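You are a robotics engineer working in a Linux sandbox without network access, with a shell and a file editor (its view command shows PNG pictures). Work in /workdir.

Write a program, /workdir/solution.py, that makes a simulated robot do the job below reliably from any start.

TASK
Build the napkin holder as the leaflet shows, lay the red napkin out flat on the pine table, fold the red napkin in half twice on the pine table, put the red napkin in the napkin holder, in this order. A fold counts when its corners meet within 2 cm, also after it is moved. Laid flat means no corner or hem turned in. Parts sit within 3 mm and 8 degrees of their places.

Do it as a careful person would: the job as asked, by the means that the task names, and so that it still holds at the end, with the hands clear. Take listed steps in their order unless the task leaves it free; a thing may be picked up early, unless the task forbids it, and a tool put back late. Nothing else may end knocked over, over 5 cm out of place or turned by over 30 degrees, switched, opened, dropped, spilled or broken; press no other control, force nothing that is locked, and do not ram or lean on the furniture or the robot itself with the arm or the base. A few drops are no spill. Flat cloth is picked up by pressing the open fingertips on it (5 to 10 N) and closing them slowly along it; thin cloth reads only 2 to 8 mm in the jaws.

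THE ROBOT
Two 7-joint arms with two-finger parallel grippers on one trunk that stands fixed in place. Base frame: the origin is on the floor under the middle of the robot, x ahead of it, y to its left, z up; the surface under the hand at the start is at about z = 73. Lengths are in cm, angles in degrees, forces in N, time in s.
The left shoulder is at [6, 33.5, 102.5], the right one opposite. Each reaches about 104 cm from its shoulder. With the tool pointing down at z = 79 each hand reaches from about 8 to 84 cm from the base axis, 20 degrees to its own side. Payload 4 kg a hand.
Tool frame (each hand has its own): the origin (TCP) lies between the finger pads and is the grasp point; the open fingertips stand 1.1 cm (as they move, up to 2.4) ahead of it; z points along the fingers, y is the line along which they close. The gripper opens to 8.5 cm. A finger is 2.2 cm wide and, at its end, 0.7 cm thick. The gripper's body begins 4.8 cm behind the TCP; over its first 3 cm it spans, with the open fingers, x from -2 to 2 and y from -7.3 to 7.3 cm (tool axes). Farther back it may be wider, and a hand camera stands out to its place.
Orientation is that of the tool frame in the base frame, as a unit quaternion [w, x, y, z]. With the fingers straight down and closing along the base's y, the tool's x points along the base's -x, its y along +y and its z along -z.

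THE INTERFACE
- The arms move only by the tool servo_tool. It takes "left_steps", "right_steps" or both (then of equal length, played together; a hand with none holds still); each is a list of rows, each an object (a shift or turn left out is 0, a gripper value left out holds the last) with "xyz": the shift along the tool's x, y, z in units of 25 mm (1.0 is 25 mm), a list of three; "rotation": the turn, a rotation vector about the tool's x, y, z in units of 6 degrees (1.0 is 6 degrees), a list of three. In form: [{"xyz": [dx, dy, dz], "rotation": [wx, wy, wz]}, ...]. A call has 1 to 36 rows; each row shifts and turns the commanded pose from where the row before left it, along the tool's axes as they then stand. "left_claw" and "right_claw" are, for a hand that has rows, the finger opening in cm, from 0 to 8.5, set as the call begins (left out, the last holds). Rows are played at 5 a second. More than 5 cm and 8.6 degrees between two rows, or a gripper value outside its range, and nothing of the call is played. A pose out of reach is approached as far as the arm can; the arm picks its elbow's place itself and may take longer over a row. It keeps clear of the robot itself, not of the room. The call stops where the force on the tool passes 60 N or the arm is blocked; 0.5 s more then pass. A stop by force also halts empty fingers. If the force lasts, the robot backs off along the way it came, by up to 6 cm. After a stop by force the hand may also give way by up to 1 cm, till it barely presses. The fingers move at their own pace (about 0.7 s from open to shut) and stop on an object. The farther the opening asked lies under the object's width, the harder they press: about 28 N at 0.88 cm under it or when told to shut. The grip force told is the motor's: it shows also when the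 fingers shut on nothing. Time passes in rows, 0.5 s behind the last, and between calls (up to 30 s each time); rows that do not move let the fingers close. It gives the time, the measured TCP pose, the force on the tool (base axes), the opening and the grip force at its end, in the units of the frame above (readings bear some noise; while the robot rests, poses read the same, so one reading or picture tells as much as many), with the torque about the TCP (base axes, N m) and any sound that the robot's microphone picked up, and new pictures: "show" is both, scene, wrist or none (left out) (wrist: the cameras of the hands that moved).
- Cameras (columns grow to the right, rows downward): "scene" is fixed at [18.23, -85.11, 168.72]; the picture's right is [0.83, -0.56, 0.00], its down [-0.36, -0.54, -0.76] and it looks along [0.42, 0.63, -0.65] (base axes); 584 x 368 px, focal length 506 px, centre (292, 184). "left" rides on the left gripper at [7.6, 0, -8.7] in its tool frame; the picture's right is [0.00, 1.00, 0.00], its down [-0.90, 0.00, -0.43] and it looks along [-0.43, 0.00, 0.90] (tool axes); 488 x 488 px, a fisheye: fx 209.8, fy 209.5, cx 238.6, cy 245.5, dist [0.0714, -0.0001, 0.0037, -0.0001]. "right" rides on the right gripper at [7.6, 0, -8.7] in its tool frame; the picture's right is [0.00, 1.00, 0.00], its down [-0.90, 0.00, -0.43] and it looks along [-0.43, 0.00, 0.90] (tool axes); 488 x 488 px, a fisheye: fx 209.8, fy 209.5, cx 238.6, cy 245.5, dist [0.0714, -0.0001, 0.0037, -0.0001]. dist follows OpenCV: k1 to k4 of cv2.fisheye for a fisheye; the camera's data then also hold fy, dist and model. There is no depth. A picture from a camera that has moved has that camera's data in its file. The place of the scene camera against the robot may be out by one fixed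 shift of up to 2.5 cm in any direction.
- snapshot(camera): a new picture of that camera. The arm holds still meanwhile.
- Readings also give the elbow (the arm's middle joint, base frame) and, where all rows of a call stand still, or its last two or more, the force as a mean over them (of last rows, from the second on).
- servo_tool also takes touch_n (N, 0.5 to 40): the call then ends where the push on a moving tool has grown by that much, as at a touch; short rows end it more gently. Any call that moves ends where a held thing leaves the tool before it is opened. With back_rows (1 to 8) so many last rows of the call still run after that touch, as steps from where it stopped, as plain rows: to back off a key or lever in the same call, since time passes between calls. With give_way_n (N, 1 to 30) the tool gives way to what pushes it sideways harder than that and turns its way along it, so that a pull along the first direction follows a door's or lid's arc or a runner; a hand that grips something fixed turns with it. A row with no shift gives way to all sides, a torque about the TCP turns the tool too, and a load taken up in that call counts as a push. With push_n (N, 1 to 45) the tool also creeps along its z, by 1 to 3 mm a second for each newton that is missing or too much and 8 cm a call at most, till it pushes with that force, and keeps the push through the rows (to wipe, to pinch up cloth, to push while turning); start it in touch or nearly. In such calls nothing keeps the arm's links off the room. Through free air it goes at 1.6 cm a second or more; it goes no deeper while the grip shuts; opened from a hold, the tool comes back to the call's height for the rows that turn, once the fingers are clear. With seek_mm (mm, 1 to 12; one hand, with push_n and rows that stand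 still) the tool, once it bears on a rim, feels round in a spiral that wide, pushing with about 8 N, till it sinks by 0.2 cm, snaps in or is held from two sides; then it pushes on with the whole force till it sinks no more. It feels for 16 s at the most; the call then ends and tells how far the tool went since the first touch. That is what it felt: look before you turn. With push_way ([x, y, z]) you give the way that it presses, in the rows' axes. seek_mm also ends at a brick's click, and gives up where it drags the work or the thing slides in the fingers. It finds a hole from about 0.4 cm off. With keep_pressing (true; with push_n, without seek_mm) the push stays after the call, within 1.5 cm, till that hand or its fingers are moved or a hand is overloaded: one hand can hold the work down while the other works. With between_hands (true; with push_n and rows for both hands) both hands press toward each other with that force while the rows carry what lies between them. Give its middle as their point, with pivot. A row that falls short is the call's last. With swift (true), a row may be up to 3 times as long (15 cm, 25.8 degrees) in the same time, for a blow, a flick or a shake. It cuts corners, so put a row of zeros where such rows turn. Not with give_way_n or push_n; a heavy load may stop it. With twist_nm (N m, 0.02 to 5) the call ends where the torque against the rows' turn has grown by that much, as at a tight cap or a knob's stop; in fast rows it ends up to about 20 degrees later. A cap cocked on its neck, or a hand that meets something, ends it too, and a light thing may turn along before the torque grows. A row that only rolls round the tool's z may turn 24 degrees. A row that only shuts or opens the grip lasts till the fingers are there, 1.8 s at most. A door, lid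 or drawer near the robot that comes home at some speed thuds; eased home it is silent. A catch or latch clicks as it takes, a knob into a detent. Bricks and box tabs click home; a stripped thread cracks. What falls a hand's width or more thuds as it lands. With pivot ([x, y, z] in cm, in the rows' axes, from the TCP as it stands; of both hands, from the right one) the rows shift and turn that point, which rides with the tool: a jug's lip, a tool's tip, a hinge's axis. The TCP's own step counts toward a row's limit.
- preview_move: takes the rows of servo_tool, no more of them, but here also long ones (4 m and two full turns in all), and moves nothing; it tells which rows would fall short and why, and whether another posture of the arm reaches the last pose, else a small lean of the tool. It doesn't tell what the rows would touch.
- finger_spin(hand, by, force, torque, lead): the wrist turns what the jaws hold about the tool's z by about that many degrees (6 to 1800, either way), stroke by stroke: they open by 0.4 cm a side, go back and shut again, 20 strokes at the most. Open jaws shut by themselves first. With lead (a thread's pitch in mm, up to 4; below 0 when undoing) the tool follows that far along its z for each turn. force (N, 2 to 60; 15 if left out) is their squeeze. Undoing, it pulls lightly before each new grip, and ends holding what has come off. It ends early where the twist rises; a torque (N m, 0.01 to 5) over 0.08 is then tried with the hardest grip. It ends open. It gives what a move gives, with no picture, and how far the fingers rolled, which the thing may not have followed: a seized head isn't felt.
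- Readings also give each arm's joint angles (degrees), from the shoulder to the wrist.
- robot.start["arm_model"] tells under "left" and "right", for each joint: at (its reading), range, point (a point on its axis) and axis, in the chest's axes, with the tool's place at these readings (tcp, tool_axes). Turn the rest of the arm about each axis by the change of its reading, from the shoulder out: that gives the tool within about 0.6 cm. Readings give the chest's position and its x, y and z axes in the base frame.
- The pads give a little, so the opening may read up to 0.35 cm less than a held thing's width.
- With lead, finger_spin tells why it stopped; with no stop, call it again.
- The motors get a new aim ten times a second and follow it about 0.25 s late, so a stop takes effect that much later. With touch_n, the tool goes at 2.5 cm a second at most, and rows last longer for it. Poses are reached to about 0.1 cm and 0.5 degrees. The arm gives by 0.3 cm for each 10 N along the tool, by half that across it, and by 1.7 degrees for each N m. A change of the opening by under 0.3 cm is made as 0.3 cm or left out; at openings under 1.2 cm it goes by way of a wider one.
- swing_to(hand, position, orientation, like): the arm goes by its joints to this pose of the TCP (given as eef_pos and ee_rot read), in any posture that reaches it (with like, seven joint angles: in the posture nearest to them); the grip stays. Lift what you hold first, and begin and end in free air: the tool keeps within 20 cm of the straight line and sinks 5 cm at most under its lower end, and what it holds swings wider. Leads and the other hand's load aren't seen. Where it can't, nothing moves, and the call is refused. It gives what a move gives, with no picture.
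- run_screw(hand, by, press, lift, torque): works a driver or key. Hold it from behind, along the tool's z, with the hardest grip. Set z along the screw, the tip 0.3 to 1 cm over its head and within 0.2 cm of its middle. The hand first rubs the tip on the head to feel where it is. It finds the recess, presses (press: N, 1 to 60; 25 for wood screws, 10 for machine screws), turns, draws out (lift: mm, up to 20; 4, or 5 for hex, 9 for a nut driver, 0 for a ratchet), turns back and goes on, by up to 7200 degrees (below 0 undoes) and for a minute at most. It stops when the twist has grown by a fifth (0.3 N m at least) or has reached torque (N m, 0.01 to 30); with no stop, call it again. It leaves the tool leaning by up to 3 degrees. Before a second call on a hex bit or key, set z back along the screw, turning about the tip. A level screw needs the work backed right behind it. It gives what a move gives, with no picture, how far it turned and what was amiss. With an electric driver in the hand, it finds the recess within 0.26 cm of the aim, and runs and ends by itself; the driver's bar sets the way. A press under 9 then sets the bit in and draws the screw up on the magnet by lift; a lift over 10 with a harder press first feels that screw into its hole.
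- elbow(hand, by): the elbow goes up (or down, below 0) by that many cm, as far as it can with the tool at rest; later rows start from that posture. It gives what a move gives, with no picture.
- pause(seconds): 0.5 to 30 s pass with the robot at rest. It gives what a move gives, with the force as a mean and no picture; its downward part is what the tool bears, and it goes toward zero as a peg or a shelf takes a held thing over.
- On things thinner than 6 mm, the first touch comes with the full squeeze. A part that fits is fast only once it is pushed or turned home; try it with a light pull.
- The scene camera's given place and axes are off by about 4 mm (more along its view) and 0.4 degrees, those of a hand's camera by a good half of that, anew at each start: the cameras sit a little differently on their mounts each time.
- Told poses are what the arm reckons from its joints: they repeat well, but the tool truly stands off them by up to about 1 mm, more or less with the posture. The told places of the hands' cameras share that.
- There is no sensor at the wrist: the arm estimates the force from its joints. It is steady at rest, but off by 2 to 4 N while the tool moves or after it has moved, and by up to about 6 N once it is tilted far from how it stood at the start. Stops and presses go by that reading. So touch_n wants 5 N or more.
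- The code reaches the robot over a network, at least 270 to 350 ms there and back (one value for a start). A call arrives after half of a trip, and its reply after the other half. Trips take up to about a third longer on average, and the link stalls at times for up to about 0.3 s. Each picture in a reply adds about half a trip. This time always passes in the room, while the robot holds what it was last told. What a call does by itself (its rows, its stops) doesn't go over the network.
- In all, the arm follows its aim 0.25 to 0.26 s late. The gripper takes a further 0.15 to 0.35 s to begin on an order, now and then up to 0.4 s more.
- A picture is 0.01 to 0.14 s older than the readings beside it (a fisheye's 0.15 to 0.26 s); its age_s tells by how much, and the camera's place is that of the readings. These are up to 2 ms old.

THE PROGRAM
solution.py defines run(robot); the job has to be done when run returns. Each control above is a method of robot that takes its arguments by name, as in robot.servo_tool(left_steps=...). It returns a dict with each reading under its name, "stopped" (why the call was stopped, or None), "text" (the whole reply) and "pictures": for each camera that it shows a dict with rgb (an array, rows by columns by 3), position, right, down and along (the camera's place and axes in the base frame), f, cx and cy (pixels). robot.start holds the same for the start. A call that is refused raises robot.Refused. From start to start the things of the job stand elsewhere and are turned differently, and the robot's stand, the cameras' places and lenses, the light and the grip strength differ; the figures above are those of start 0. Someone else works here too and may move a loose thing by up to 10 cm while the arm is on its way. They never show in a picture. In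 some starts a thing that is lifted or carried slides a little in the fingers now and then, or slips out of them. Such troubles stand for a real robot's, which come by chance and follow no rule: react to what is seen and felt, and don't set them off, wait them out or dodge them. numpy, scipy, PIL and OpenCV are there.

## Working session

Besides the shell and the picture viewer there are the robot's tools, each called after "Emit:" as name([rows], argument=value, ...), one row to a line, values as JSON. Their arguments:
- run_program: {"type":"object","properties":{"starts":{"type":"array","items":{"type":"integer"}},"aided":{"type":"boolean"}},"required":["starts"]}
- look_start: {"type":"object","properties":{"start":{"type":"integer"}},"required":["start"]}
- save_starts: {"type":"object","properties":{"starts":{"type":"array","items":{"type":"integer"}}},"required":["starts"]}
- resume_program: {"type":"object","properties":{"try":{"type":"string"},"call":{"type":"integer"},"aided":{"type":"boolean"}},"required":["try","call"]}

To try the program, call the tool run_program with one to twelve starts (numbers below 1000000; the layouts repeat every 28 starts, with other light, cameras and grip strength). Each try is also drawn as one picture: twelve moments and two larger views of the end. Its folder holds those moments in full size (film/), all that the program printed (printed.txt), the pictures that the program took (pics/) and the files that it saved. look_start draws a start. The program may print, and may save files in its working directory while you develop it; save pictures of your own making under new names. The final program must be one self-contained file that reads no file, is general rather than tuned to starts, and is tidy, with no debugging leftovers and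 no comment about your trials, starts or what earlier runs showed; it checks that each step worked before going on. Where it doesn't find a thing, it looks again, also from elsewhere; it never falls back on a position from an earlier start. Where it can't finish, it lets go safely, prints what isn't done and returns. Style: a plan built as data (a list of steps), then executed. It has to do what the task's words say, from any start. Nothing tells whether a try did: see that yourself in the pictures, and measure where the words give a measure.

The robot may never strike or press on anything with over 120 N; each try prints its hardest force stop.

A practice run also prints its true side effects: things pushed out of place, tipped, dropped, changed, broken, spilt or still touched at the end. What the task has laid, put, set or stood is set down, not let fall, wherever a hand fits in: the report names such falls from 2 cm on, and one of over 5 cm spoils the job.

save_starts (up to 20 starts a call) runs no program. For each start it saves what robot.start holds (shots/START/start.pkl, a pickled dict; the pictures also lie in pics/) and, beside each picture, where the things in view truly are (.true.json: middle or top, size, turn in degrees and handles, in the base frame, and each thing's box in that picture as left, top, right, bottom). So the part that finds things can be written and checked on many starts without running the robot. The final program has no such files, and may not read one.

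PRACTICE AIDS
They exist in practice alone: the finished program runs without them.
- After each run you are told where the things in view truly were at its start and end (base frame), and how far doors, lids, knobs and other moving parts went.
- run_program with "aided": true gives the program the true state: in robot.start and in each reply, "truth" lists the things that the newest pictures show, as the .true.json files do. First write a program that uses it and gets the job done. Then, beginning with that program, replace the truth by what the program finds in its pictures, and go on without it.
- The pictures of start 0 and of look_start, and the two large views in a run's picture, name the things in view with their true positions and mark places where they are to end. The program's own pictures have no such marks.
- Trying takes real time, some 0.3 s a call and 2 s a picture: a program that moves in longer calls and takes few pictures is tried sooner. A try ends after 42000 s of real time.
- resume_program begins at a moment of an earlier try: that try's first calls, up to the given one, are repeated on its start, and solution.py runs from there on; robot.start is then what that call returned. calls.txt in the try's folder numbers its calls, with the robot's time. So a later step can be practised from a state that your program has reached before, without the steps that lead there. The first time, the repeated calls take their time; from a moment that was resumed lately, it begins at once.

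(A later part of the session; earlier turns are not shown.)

Emit:
run_program(starts=[1082,1086,1101,1102,1103,1104,1105,1106,1107,1108,1109,1111], aided=true)

```text
start 1082: the program ran to its end; ended at 808 s after 394 calls; force stops 0; side effects: none; picture: runs/071_start1082/film.png
truly, at the start (base frame, cm): napkin holder middle [69.3, -9.5, 75.0], turned -101.0 degrees; long picket fence middle [77.1, -34.3, 76.3], turned -101.0 degrees; long picket fence middle [72.0, -33.3, 76.3], turned -101.0 degrees; long picket fence middle [62.0, -34.6, 76.3], turned -24.0 degrees; turned green tree middle [60.6, -43.0, 76.2], turned -138.0 degrees; turned green tree middle [67.8, -43.2, 76.2], turned -144.0 degrees; turned green tree middle [57.0, -25.0, 77.4], turned -107.0 degrees; turned green tree middle [48.0, -20.9, 76.2], turned 81.0 degrees; red napkin middle [91.2, 19.5, 74.6], its own corners [[95.7, 21.1, 73.1], [96.5, 12.6, 73.2], [85.6, 10.5, 73.1], [88.3, 32.8, 73.1]], 36% lying open; pine table top [62.1, -29.8, 73.0], turned -101.0 degrees; napkin holder top [69.3, -9.5, 75.8], turned -101.0 degrees; brown project board middle [67.7, -17.7, 73.6], turned -101.0 degrees
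truly, at the end (base frame, cm): napkin holder middle [69.0, -10.4, 75.0], turned -102.0 degrees; long picket fence middle [66.7, -21.3, 77.1], turned 168.0 degrees; long picket fence middle [71.2, 0.6, 77.1], turned 168.0 degrees; long picket fence middle [80.0, -12.6, 77.1], turned 78.0 degrees; turned green tree middle [55.7, -19.1, 78.2], turned 172.0 degrees; turned green tree middle [77.7, -23.6, 78.2], turned -127.0 degrees; turned green tree middle [82.2, -1.6, 78.2], turned -156.0 degrees; turned green tree middle [60.3, 2.9, 78.2], turned 124.0 degrees; red napkin middle [68.4, -9.0, 76.4], its own corners [[63.2, -0.6, 76.1], [63.3, -0.3, 76.0], [63.9, 0.0, 75.9], [63.6, -1.2, 76.4]], 23% lying open; pine table top [62.1, -29.8, 73.0], turned -101.0 degrees; napkin holder top [69.0, -10.4, 75.8], turned -102.0 degrees; brown project board middle [67.7, -17.7, 73.6], turned -101.0 degrees
All steps are done.
SEATED 7 max 1.3 at -7.4 7.7 : -0

start 1086: the program ran to its end; ended at 919 s after 449 calls; force stops 0; side effects: none; picture: runs/071_start1086/film.png
truly, at the start (base frame, cm): napkin holder middle [72.1, -11.5, 75.0], turned -94.0 degrees; long picket fence middle [66.9, -38.8, 76.3], turned 118.0 degrees; long picket fence middle [78.9, -30.6, 76.3], turned -1.0 degrees; long picket fence middle [76.9, -46.9, 73.6], turned 162.0 degrees; turned green tree middle [73.8, -35.1, 77.4], turned -111.0 degrees; turned green tree middle [66.1, -46.8, 76.2], turned 56.0 degrees; turned green tree middle [54.0, -23.2, 76.2], turned 72.0 degrees; turned green tree middle [50.8, -31.0, 76.2], turned -42.0 degrees; red napkin middle [88.5, 22.4, 74.4], its own corners [[91.2, 25.4, 73.0], [95.7, 18.2, 73.4], [91.0, 9.9, 73.3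], [78.3, 32.1, 73.2]], 34% lying open; pine table top [67.3, -32.5, 73.0], turned -94.0 degrees; napkin holder top [72.1, -11.5, 75.8], turned -94.0 degrees; brown project board middle [71.4, -19.8, 73.6], turned -94.0 degrees
truly, at the end (base frame, cm): napkin holder middle [70.5, -12.5, 75.0], turned -94.0 degrees; long picket fence middle [71.3, -1.3, 77.1], turned 176.0 degrees; long picket fence middle [81.7, -13.3, 77.1], turned 86.0 degrees; long picket fence middle [69.8, -23.7, 77.1], turned -4.0 degrees; turned green tree middle [82.5, -2.2, 78.2], turned -90.0 degrees; turned green tree middle [80.9, -24.5, 78.2], turned 129.0 degrees; turned green tree middle [58.6, -22.9, 78.2], turned 85.0 degrees; turned green tree middle [60.2, -0.6, 78.2], turned -27.0 degrees; red napkin middle [70.2, -11.8, 76.2], its own corners [[64.2, -3.8, 76.2], [64.3, -3.9, 76.1], [64.5, -3.5, 76.2], [64.2, -4.2, 76.6]], 24% lying open; pine table top [67.3, -32.5, 73.0], turned -94.0 degrees; napkin holder top [70.5, -12.5, 75.8], turned -94.0 degrees; brown project board middle [71.4, -19.8, 73.6], turned -94.0 degrees
All steps are done.
SEATED 7 max 0.9 at -8.3 7.1 : -0

start 1101: the program ran to its end; ended at 818 s after 396 calls; force stops 0; side effects: none; picture: runs/071_start1101/film.png
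truly, at the start (base frame, cm): napkin holder middle [62.5, -2.6, 75.0], turned -87.0 degrees; long picket fence middle [76.3, -24.7, 76.3], turned -87.0 degrees; long picket fence middle [71.1, -24.9, 76.3], turned -87.0 degrees; long picket fence middle [62.0, -31.5, 76.3], turned -165.0 degrees; turned green tree middle [77.2, -40.9, 74.3], turned -1.0 degrees; turned green tree middle [59.3, -22.6, 77.4], turned 110.0 degrees; turned green tree middle [42.6, -24.1, 76.2], turned -164.0 degrees; turned green tree middle [46.6, -14.9, 76.2], turned -57.0 degrees; red napkin middle [74.1, 35.9, 74.7], its own corners [[76.6, 38.3, 73.1], [82.1, 32.9, 73.6], [71.5, 30.0, 73.1], [66.7, 46.8, 73.1]], 30% lying open; pine table top [61.0, -23.5, 73.0], turned -89.0 degrees; napkin holder top [62.5, -2.6, 75.8], turned -87.0 degrees; brown project board middle [63.0, -10.9, 73.6], turned -87.0 degrees
truly, at the end (base frame, cm): napkin holder middle [62.8, -3.1, 75.0], turned -86.0 degrees; long picket fence middle [62.0, 8.1, 77.1], turned -176.0 degrees; long picket fence middle [63.5, -14.3, 77.1], turned -176.0 degrees; long picket fence middle [74.0, -2.4, 77.1], turned -86.0 degrees; turned green tree middle [52.3, -15.0, 78.2], turned 142.0 degrees; turned green tree middle [73.2, 8.8, 78.2], turned 136.0 degrees; turned green tree middle [74.7, -13.6, 78.2], turned -162.0 degrees; turned green tree middle [50.8, 7.3, 78.2], turned -20.0 degrees; red napkin middle [62.5, -2.0, 76.1], its own corners [[54.8, 4.2, 76.6], [54.3, 4.1, 76.7], [54.3, 4.5, 76.5], [55.2, 3.8, 76.7]], 26% lying open; pine table top [61.0, -23.5, 73.0], turned -89.0 degrees; napkin holder top [62.8, -3.1, 75.8], turned -86.0 degrees; brown project board middle [63.0, -10.9, 73.6],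 turned -87.0 degrees; green t-shirt middle [74.3, -60.2, 76.3], its own corners (two of the hem, then the upper outer ends) [[67.7, -60.9, 73.1], [72.6, -60.4, 73.1], [77.8, -70.1, 73.1], [68.8, -53.0, 73.1]], the middle of its top edge [82.1, -61.4, 73.2], 19% lying open
All steps are done.
SEATED 7 max 1.2 at -7.5 7.2 : 0.

start 1102: the program ran to its end; ended at 830 s after 385 calls; force stops 0; side effects: none; picture: runs/071_start1102/film.png
truly, at the start (base frame, cm): napkin holder middle [70.2, -6.6, 75.0], turned -97.0 degrees; long picket fence middle [79.7, -30.8, 76.3], turned -97.0 degrees; long picket fence middle [74.6, -30.1, 76.3], turned -97.0 degrees; long picket fence middle [62.2, -34.8, 76.3], turned 70.0 degrees; turned green tree middle [70.4, -31.0, 77.4], turned 180.0 degrees; turned green tree middle [66.4, -41.1, 76.2], turned -111.0 degrees; turned green tree middle [51.1, -16.2, 76.2], turned -163.0 degrees; turned green tree middle [46.0, -30.4, 74.3], turned -47.0 degrees; red napkin middle [78.8, 30.2, 74.7], its own corners [[81.5, 31.1, 73.1], [85.4, 23.4, 73.1], [77.6, 22.0, 73.1], [74.0, 44.0, 73.2]], 32% lying open; pine table top [64.5, -27.3, 73.0], turned -97.0 degrees; napkin holder top [70.2, -6.6, 75.8], turned -97.0 degrees; brown project board middle [69.2, -14.8, 73.6], turned -97.0 degrees
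truly, at the end (base frame, cm): napkin holder middle [70.3, -7.1, 75.0], turned -98.0 degrees; long picket fence middle [68.6, -18.1, 77.1], turned 172.0 degrees; long picket fence middle [71.9, 4.0, 77.1], turned -8.0 degrees; long picket fence middle [81.3, -8.7, 77.1], turned 81.0 degrees; turned green tree middle [79.7, -19.8, 78.2], turned -165.0 degrees; turned green tree middle [60.8, 5.6, 78.2], turned 15.0 degrees; turned green tree middle [83.0, 2.4, 78.2], turned -144.0 degrees; turned green tree middle [57.5, -16.5, 78.2], turned 34.0 degrees; red napkin middle [70.3, -5.9, 76.0], its own corners [[64.5, 2.9, 76.0], [64.4, 2.3, 75.9], [64.7, 2.5, 75.9], [64.8, 2.0, 76.3]], 26% lying open; pine table top [64.5, -27.3, 73.0], turned -97.0 degrees; napkin holder top [70.3, -7.1, 75.8], turned -98.0 degrees; brown project board middle [69.2, -14.8, 73.6], turned -97.0 degrees
All steps are done.
SEATED 7 max 1.0 at -6.7 8.3 : -0

start 1103: the program ran to its end; ended at 1089 s after 514 calls; force stops 0; side effects: none; picture: runs/071_start1103/film.png
truly, at the start (base frame, cm): napkin holder middle [64.1, -7.2, 75.0], turned -92.0 degrees; long picket fence middle [75.7, -30.5, 76.3], turned -92.0 degrees; long picket fence middle [69.5, -26.0, 76.3], turned -38.0 degrees; long picket fence middle [58.3, -32.1, 76.3], turned -6.0 degrees; turned green tree middle [67.2, -32.7, 77.4], turned -9.0 degrees; turned green tree middle [67.8, -41.5, 76.2], turned 38.0 degrees; turned green tree middle [44.4, -22.7, 76.2], turned -171.0 degrees; turned green tree middle [42.2, -29.1, 76.2], turned 77.0 degrees; red napkin middle [71.7, 30.3, 74.4], its own corners [[75.8, 33.6, 73.1], [79.2, 29.4, 75.8], [71.7, 15.4, 73.1], [62.1, 39.1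, 73.1]], 37% lying open; pine table top [60.2, -28.4, 73.0], turned -92.0 degrees; napkin holder top [64.1, -7.2, 75.8], turned -92.0 degrees; brown project board middle [63.8, -15.5, 73.6], turned -92.0 degrees
truly, at the end (base frame, cm): napkin holder middle [64.0, -7.3, 75.0], turned -91.0 degrees; long picket fence middle [63.7, -18.5, 77.1], turned 179.0 degrees; long picket fence middle [64.2, 4.0, 77.1], turned 179.0 degrees; long picket fence middle [75.2, -7.5, 77.1], turned 89.0 degrees; turned green tree middle [75.4, 3.7, 78.2], turned 22.0 degrees; turned green tree middle [74.9, -18.7, 78.2], turned 140.0 degrees; turned green tree middle [52.5, -18.2, 78.2], turned -177.0 degrees; turned green tree middle [53.1, 4.2, 78.2], turned 101.0 degrees; red napkin middle [63.8, -6.2, 76.1], its own corners [[57.3, 1.5, 76.3], [57.0, 1.4, 76.2], [57.4, 1.7, 76.0], [57.3, 0.7, 77.2]], 26% lying open; pine table top [60.2, -28.4, 73.0], turned -92.0 degrees; napkin holder top [64.0, -7.3, 75.8], turned -91.0 degrees; brown project board middle [63.8, -15.5, 73.6], turned -92.0 degrees
All steps are done.
SEATED 7 max 1.6 at -7.1 8.3 : 0.

start 1104: the program ran to its end; ended at 772 s after 363 calls; force stops 0; side effects: none; picture: runs/071_start1104/film.png
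truly, at the start (base frame, cm): napkin holder middle [69.9, -11.6, 75.0], turned -101.0 degrees; long picket fence middle [77.0, -44.2, 76.3], turned 93.0 degrees; long picket fence middle [69.5, -33.8, 76.3], turned 117.0 degrees; long picket fence middle [65.2, -45.9, 75.8], turned -71.0 degrees; turned green tree middle [57.2, -45.8, 76.2], turned -74.0 degrees; turned green tree middle [59.0, -37.0, 77.4], turned 108.0 degrees; turned green tree middle [49.5, -21.6, 76.2], turned -150.0 degrees; turned green tree middle [44.6, -29.9, 76.2], turned 140.0 degrees; red napkin middle [86.1, 19.6, 74.5], its own corners [[90.6, 21.0, 73.1], [91.4, 12.1, 74.5], [79.2, 6.1, 73.4], [80.7, 33.7, 73.1]], 39% lying open; pine table top [62.8, -31.9, 73.0], turned -101.0 degrees; napkin holder top [69.9, -11.6, 75.8], turned -101.0 degrees; brown project board middle [68.3, -19.8, 73.6], turned -101.0 degrees
truly, at the end (base frame, cm): napkin holder middle [69.7, -11.8, 75.0], turned -102.0 degrees; long picket fence middle [67.4, -22.8, 77.1], turned 168.0 degrees; long picket fence middle [71.9, -0.8, 77.1], turned 168.0 degrees; long picket fence middle [80.7, -14.1, 77.1], turned 78.0 degrees; turned green tree middle [82.9, -3.1, 78.2], turned -40.0 degrees; turned green tree middle [61.0, 1.4, 78.2], turned 141.0 degrees; turned green tree middle [56.5, -20.6, 78.2], turned -123.0 degrees; turned green tree middle [78.4, -25.1, 78.2], turned 134.0 degrees; red napkin middle [69.8, -10.9, 76.2], its own corners [[64.5, -1.9, 75.9], [64.7, -2.4, 75.9], [65.2, -2.2, 75.9], [64.6, -2.5, 76.3]], 25% lying open; pine table top [62.8, -31.9, 73.0], turned -101.0 degrees; napkin holder top [69.7, -11.8, 75.8], turned -102.0 degrees; brown project board middle [68.3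, -19.8, 73.6], turned -101.0 degrees
All steps are done.
SEATED 7 max 0.8 at -6.8 8.2 : -0

start 1105: the program ran to its end; ended at 822 s after 386 calls; force stops 0; side effects: none; picture: runs/071_start1105/film.png
truly, at the start (base frame, cm): napkin holder middle [68.1, 1.0, 75.0], turned -86.0 degrees; long picket fence middle [82.3, -20.7, 76.3], turned -86.0 degrees; long picket fence middle [77.1, -21.1, 76.3], turned -86.0 degrees; long picket fence middle [74.5, -25.5, 76.3], turned 94.0 degrees; turned green tree middle [65.5, -20.2, 77.4], turned -90.0 degrees; turned green tree middle [67.0, -34.7, 76.2], turned 32.0 degrees; turned green tree middle [49.7, -24.0, 76.2], turned 84.0 degrees; turned green tree middle [55.5, -24.8, 77.4], turned -120.0 degrees; red napkin middle [73.9, 31.5, 74.4], its own corners [[77.2, 34.8, 73.1], [81.8, 27.8, 73.8], [73.1, 17.2, 73.2], [64.8, 41.3, 73.1]], 36% lying open; pine table top [66.6, -20.4, 73.0], turned -86.0 degrees; napkin holder top [68.1, 1.0, 75.8], turned -86.0 degrees; brown project board middle [68.7, -7.2, 73.6], turned -86.0 degrees
truly, at the end (base frame, cm): napkin holder middle [65.9, 0.5, 75.0], turned -84.0 degrees; long picket fence middle [67.0, -10.6, 77.1], turned -174.0 degrees; long picket fence middle [64.8, 11.6, 77.1], turned -174.0 degrees; long picket fence middle [77.1, 1.6, 77.1], turned 96.0 degrees; turned green tree middle [53.6, 10.5, 78.2], turned -69.0 degrees; turned green tree middle [55.8, -11.8, 78.2], turned 52.0 degrees; turned green tree middle [75.9, 12.7, 78.2], turned 131.0 degrees; turned green tree middle [78.2, -9.6, 78.2], turned -108.0 degrees; red napkin middle [65.7, 1.5, 76.1], its own corners [[57.6, 7.6, 76.1], [57.2, 6.8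, 76.1], [57.5, 7.1, 75.9], [57.8, 7.4, 76.3]], 26% lying open; pine table top [66.6, -20.4, 73.0], turned -86.0 degrees; napkin holder top [65.9, 0.5, 75.8], turned -84.0 degrees; brown project board middle [68.7, -7.2, 73.6], turned -86.0 degrees
All steps are done.
SEATED 7 max 0.9 at -10.1 6.9 : 0

start 1106: the program ran to its end; ended at 897 s after 427 calls; force stops 0; side effects: none; picture: runs/071_start1106/film.png
truly, at the start (base frame, cm): napkin holder middle [65.2, -10.3, 75.0], turned -88.0 degrees; long picket fence middle [78.3, -29.6, 76.3], turned 93.0 degrees; long picket fence middle [73.2, -32.8, 76.3], turned -88.0 degrees; long picket fence middle [68.0, -33.0, 76.3], turned -88.0 degrees; turned green tree middle [62.8, -35.7, 77.4], turned 69.0 degrees; turned green tree middle [68.9, -44.1, 76.2], turned 151.0 degrees; turned green tree middle [54.5, -36.5, 77.4], turned 168.0 degrees; turned green tree middle [48.9, -35.6, 76.2], turned 84.0 degrees; red napkin middle [67.3, 22.0, 74.9], its own corners [[70.7, 26.0, 73.1], [73.5, 18.5, 73.3], [69.5, 11.4, 73.1], [58.7, 30.3, 73.3]], 31% lying open; pine table top [62.8, -31.7, 73.0], turned -88.0 degrees; napkin holder top [65.2, -10.3, 75.8], turned -88.0 degrees; brown project board middle [65.4, -18.6, 73.6], turned -88.0 degrees
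truly, at the end (base frame, cm): napkin holder middle [65.1, -10.6, 75.0], turned -89.0 degrees; long picket fence middle [65.4, -21.8, 77.1], turned 1.0 degrees; long picket fence middle [64.9, 0.6, 77.1], turned 1.0 degrees; long picket fence middle [76.3, -10.4, 77.1], turned 91.0 degrees; turned green tree middle [76.5, -21.6, 78.2], turned 91.0 degrees; turned green tree middle [53.6, 0.3, 78.2], turned -93.0 degrees; turned green tree middle [76.0, 0.8, 78.2], turned 171.0 degrees; turned green tree middle [54.1, -22.1, 78.2], turned 110.0 degrees; red napkin middle [65.1, -9.4, 76.1], its own corners [[57.9, -2.6, 77.0], [57.4, -2.8, 76.6], [57.5, -2.6, 75.9], [58.1, -3.1, 77.1]], 25% lying open; pine table top [62.8, -31.7, 73.0], turned -88.0 degrees; napkin holder top [65.1, -10.6, 75.8], turned -89.0 degrees; brown project board middle [65.5, -18.6, 73.6], turned -88.0 degrees; carton leaflet middle [64.6, 74.8, 86.3], turned -88.0 degrees
All steps are done.
SEATED 7 max 1.4 at -7.2 7.8 : 0.

start 1107: the program ran to its end; ended at 926 s after 429 calls; force stops 0; side effects: none; picture: runs/071_start1107/film.png
truly, at the start (base frame, cm): napkin holder middle [69.5, -4.5, 75.0], turned -96.0 degrees; long picket fence middle [74.9, -37.5, 75.1], turned 177.0 degrees; long picket fence middle [74.2, -28.0, 76.3], turned -96.0 degrees; long picket fence middle [69.1, -27.4, 76.3], turned -96.0 degrees; turned green tree middle [63.4, -27.3, 77.4], turned -3.0 degrees; turned green tree middle [61.3, -38.9, 76.2], turned -24.0 degrees; turned green tree middle [49.9, -25.1, 76.2], turned -20.0 degrees; turned green tree middle [57.0, -26.8, 77.4], turned 33.0 degrees; red napkin middle [77.9, 33.4, 74.7], its own corners [[81.5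, 34.7, 73.1], [83.5, 26.4, 73.1], [75.2, 25.6, 73.1], [74.9, 46.6, 73.1]], 31% lying open; pine table top [64.1, -25.3, 73.0], turned -96.0 degrees; napkin holder top [69.5, -4.5, 75.8], turned -96.0 degrees; brown project board middle [68.6, -12.8, 73.6], turned -96.0 degrees
truly, at the end (base frame, cm): napkin holder middle [69.7, -5.3, 75.0], turned -98.0 degrees; long picket fence middle [80.8, -6.8, 77.1], turned -98.0 degrees; long picket fence middle [71.2, 5.8, 77.1], turned 172.0 degrees; long picket fence middle [68.2, -16.4, 77.1], turned 172.0 degrees; turned green tree middle [79.3, -17.9, 78.2], turned 5.0 degrees; turned green tree middle [60.1, 7.3, 78.2], turned -53.0 degrees; turned green tree middle [57.1, -14.9, 78.2], turned 9.0 degrees; turned green tree middle [82.3, 4.3, 78.2], turned 46.0 degrees; red napkin middle [69.8, -4.1, 76.1], its own corners [[63.8, 4.5, 76.2], [63.8, 3.6, 76.2], [64.2, 4.2, 76.2], [63.7, 3.4, 76.8]], 26% lying open; pine table top [64.1, -25.3, 73.0], turned -96.0 degrees; napkin holder top [69.7, -5.3, 75.8], turned -98.0 degrees; brown project board middle [68.6, -12.8, 73.6], turned -96.0 degrees; green t-shirt middle [72.7, -63.4, 76.3], its own corners (two of the hem, then the upper outer ends) [[66.1, -63.3, 73.1], [71.0, -63.4, 73.1], [74.9, -73.7, 73.1], [68.1, -55.6, 73.1]], the middle of its top edge [80.4, -65.6, 73.2], 19% lying open
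All steps are done.
SEATED 7 max 1.3 at -6.5 7.8 : -0

start 1108: the program ran to its end; ended at 797 s after 379 calls; force stops 0; side effects: none; picture: runs/071_start1108/film.png
truly, at the start (base frame, cm): napkin holder middle [66.6, 1.3, 75.0], turned -89.0 degrees; long picket fence middle [77.0, -26.6, 76.3], turned -31.0 degrees; long picket fence middle [73.6, -33.0, 75.1], turned 177.0 degrees; long picket fence middle [65.3, -24.2, 76.3], turned -149.0 degrees; turned green tree middle [77.3, -16.3, 77.4], turned -168.0 degrees; turned green tree middle [61.9, -30.7, 76.2], turned -18.0 degrees; turned green tree middle [46.9, -13.2, 76.2], turned 78.0 degrees; turned green tree middle [55.5, -25.6, 77.4], turned -89.0 degrees; red napkin middle [70.4, 36.3, 74.7], its own corners [[74.1, 39.3, 73.1], [79.2, 33.1, 73.1], [69.5, 28.7, 73.1], [64.9, 47.7, 73.1]], 32% lying open; pine table top [63.8, -20.0, 73.0], turned -89.0 degrees; napkin holder top [66.6, 1.3, 75.8], turned -89.0 degrees; brown project board middle [66.8, -7.0, 73.6], turned -89.0 degrees
truly, at the end (base frame, cm): napkin holder middle [66.3, 1.0, 75.0], turned -90.0 degrees; long picket fence middle [66.3, -10.1, 77.1], turned 0.0 degrees; long picket fence middle [77.5, 1.0, 77.1], turned -90.0 degrees; long picket fence middle [66.3, 12.3, 77.1], turned 180.0 degrees; turned green tree middle [77.5, -10.2, 78.2], turned 146.0 degrees; turned green tree middle [55.1, 12.3, 78.2], turned 32.0 degrees; turned green tree middle [55.1, -10.2, 78.2], turned 87.0 degrees; turned green tree middle [77.5, 12.2, 78.2], turned -64.0 degrees; red napkin middle [66.3, 2.5, 76.3], its own corners [[58.8, 9.5, 76.0], [58.3, 8.6, 76.0], [58.9, 8.6, 75.9], [59.0, 8.9,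 76.4]], 24% lying open; pine table top [63.8, -20.0, 73.0], turned -89.0 degrees; napkin holder top [66.3, 1.0, 75.8], turned -90.0 degrees; brown project board middle [66.8, -6.9, 73.6], turned -89.0 degrees; green t-shirt middle [77.1, -56.7, 76.3], its own corners (two of the hem, then the upper outer ends) [[70.6, -57.4, 73.1], [75.4, -56.9, 73.1], [80.6, -66.6, 73.1], [71.6, -49.5, 73.1]], the middle of its top edge [85.0, -57.9, 73.2], 19% lying open
All steps are done.
SEATED 7 max 1.0 at -7.7 7.7 : 0.

start 1109: the program ran to its end; ended at 810 s after 388 calls; force stops 0; side effects: none; picture: runs/071_start1109/film.png
truly, at the start (base frame, cm): napkin holder middle [67.5, -6.2, 75.0], turned -92.0 degrees; long picket fence middle [79.4, -29.3, 76.3], turned -92.0 degrees; long picket fence middle [67.7, -24.1, 76.3], turned 172.0 degrees; long picket fence middle [69.4, -34.9, 76.3], turned -98.0 degrees; turned green tree middle [60.9, -44.3, 74.3], turned -175.0 degrees; turned green tree middle [78.1, -39.3, 76.2], turned 6.0 degrees; turned green tree middle [53.2, -32.8, 77.4], turned 175.0 degrees; turned green tree middle [47.5, -30.4, 76.2], turned -69.0 degrees; red napkin middle [69.3, 27.7, 74.6], its own corners [[74.2, 29.0, 73.1], [73.0, 20.3, 73.1], [67.6, 16.4, 73.1], [62.0, 41.0, 73.1]], 35% lying open; pine table top [63.8, -27.4, 73.0], turned -92.0 degrees; napkin holder top [67.5, -6.2, 75.8], turned -92.0 degrees; brown project board middle [67.3, -14.5, 73.6], turned -92.0 degrees
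truly, at the end (base frame, cm): napkin holder middle [67.3, -6.4, 75.0], turned -90.0 degrees; long picket fence middle [67.2, -17.6, 77.1], turned -1.0 degrees; long picket fence middle [78.5, -6.5, 77.1], turned -90.0 degrees; long picket fence middle [67.4, 4.8, 77.1], turned 180.0 degrees; turned green tree middle [56.0, -17.5, 78.2], turned -40.0 degrees; turned green tree middle [56.2, 4.9, 78.2], turned 57.0 degrees; turned green tree middle [78.4, -17.7, 78.2], turned -178.0 degrees; turned green tree middle [78.6, 4.7, 78.2], turned -50.0 degrees; red napkin middle [67.4, -5.6, 76.1], its own corners [[60.9, 1.8, 76.9], [60.2, 1.8, 76.5], [60.4, 2.0, 76.4], [60.7, 1.2, 76.8]], 25% lying open; pine table top [63.8, -27.4, 73.0], turned -92.0 degrees; napkin holder top [67.3, -6.4, 75.8], turned -90.0 degrees; brown project board middle [67.3, -14.5, 73.6], turned -92.0 degrees
All steps are done.
SEATED 7 max 0.9 at -7.2 7.7 : 0.

start 1111: the program ran to its end; ended at 773 s after 360 calls; force stops 0; side effects: none; picture: runs/071_start1111/film.png
truly, at the start (base frame, cm): napkin holder middle [68.5, -1.5, 75.0], turned -87.0 degrees; long picket fence middle [82.2, -23.5, 76.3], turned -87.0 degrees; long picket fence middle [77.0, -23.8, 76.3], turned -87.0 degrees; long picket fence middle [73.2, -33.8, 75.1], turned 0.0 degrees; turned green tree middle [65.5, -21.0, 77.4], turned -87.0 degrees; turned green tree middle [64.3, -33.9, 76.2], turned 134.0 degrees; turned green tree middle [51.3, -27.3, 76.2], turned -95.0 degrees; turned green tree middle [57.6, -18.8, 77.4], turned -12.0 degrees; red napkin middle [72.5, 39.8, 74.7], its own corners [[76.0, 42.2, 73.0], [76.9, 34.1, 73.8], [66.6, 25.5, 73.1], [68.0, 51.7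, 73.1]], 33% lying open; pine table top [66.5, -22.9, 73.0], turned -87.0 degrees; napkin holder top [68.5, -1.5, 75.8], turned -87.0 degrees; brown project board middle [68.9, -9.8, 73.6], turned -87.0 degrees
truly, at the end (base frame, cm): napkin holder middle [66.6, -2.3, 75.0], turned -87.0 degrees; long picket fence middle [67.3, -13.4, 77.1], turned -177.0 degrees; long picket fence middle [65.9, 8.9, 77.1], turned -177.0 degrees; long picket fence middle [77.8, -1.6, 77.1], turned 93.0 degrees; turned green tree middle [78.4, -12.8, 78.2], turned -82.0 degrees; turned green tree middle [56.0, -14.1, 78.2], turned 151.0 degrees; turned green tree middle [77.1, 9.6, 78.2], turned -46.0 degrees; turned green tree middle [54.7, 8.3, 78.2], turned -53.0 degrees; red napkin middle [66.0, -1.5, 76.0], its own corners [[58.1, 5.5, 76.1], [58.4, 5.1, 75.9], [58.6, 4.9, 76.3], [58.2, 5.1, 76.1]], 25% lying open; pine table top [66.5, -22.9, 73.0], turned -87.0 degrees; napkin holder top [66.6, -2.3, 75.8], turned -87.0 degrees; brown project board middle [68.9, -9.8, 73.6], turned -87.0 degrees
All steps are done.
SEATED 7 max 0.8 at -9.8 7.2 : -0
```

```bash
cd /workdir; cat > dev/sum.py <<'EOF'
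import sys,glob,re
for d in sorted(glob.glob(f'/workdir/runs/{sys.argv[1]}*')):
    L=open(d+'/log.txt').read().split('\n'); o=[]; look=''; steps=[l for l in L if 'STEP' in l]
    for l in L:
        if '>> look' in l: look=l
        if l.endswith('STEP fold the napkin in half'):
            m=re.search(r'look \d+ (\S+) top (\S+) err (\[[^\]]*\])',look); o.append(f'flat {m.group(1)} z{m.group(2)} e{max(eval(m.group(3)))}' if m else 'flat?')
        if '>> F1' in l:
            v=[[float(x) for x in p.split()[-3:]] for p in l.split(' top')[0].split('|')]; o.append('F1 %.1f'%max(sum(x*x for x in p)**.5 for p in v))
        if '>> F2' in l or '>> END' in l:
            m=re.search(r'max (\S+)',l); o.append(l.split()[1]+' '+(m.group(1) if m else '?'))
    print(d[-4:],'spreads',sum('>> band' in l for l in L),'pinch',sum('>> pinched' in l for l in L),'surv',sum('>> survey' in l for l in L),'ins',sum('>> inserted' in l for l in L),'slip',sum('left the tool' in l for l in L),'arm',sum('meet the other' in l for l in L),'steps',len(steps),'|',*o)
EOF
python dev/sum.py 071
```

```text
1082 spreads 1 pinch 2 surv 3 ins 8 slip 1 arm 0 steps 14 | flat 1.0 z73.5 e0.5 F1 0.9 F2 1.1 END 1.3
1086 spreads 1 pinch 2 surv 6 ins 10 slip 1 arm 0 steps 14 | flat 1.0 z73.5 e0.6 F1 0.5 F2 0.6 END 0.9
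1101 spreads 1 pinch 2 surv 1 ins 8 slip 0 arm 0 steps 14 | flat 1.0 z73.7 e0.5 F1 0.6 F2 0.6 END 1.2
1102 spreads 1 pinch 2 surv 1 ins 7 slip 0 arm 0 steps 14 | flat 0.99 z73.6 e0.5 F1 0.9 F2 1.1 END 1.0
1103 spreads 1 pinch 2 surv 9 ins 10 slip 4 arm 0 steps 14 | flat 1.0 z74.0 e1.0 F1 1.0 F2 0.9 END 1.6
1104 spreads 1 pinch 2 surv 1 ins 7 slip 0 arm 0 steps 14 | flat 1.0 z73.7 e0.6 F1 0.8 F2 1.0 END 0.8
1105 spreads 1 pinch 2 surv 1 ins 8 slip 0 arm 0 steps 14 | flat 0.99 z73.5 e0.5 F1 0.5 F2 1.4 END 0.9
1106 spreads 1 pinch 2 surv 1 ins 8 slip 0 arm 0 steps 14 | flat 1.0 z73.5 e0.4 F1 0.6 F2 0.7 END 1.4
1107 spreads 3 pinch 4 surv 4 ins 7 slip 0 arm 0 steps 14 | flat 0.98 z73.9 e0.6 F1 0.9 F2 1.3 END 1.3
1108 spreads 1 pinch 2 surv 4 ins 7 slip 0 arm 0 steps 14 | flat 0.99 z73.6 e0.4 F1 0.8 F2 1.3 END 1.0
1109 spreads 1 pinch 2 surv 1 ins 7 slip 0 arm 0 steps 14 | flat 0.99 z73.5 e0.4 F1 0.7 F2 0.7 END 0.9
1111 spreads 1 pinch 2 surv 1 ins 7 slip 1 arm 0 steps 14 | flat 0.99 z73.6 e0.6 F1 0.7 F2 0.6 END 0.8
```

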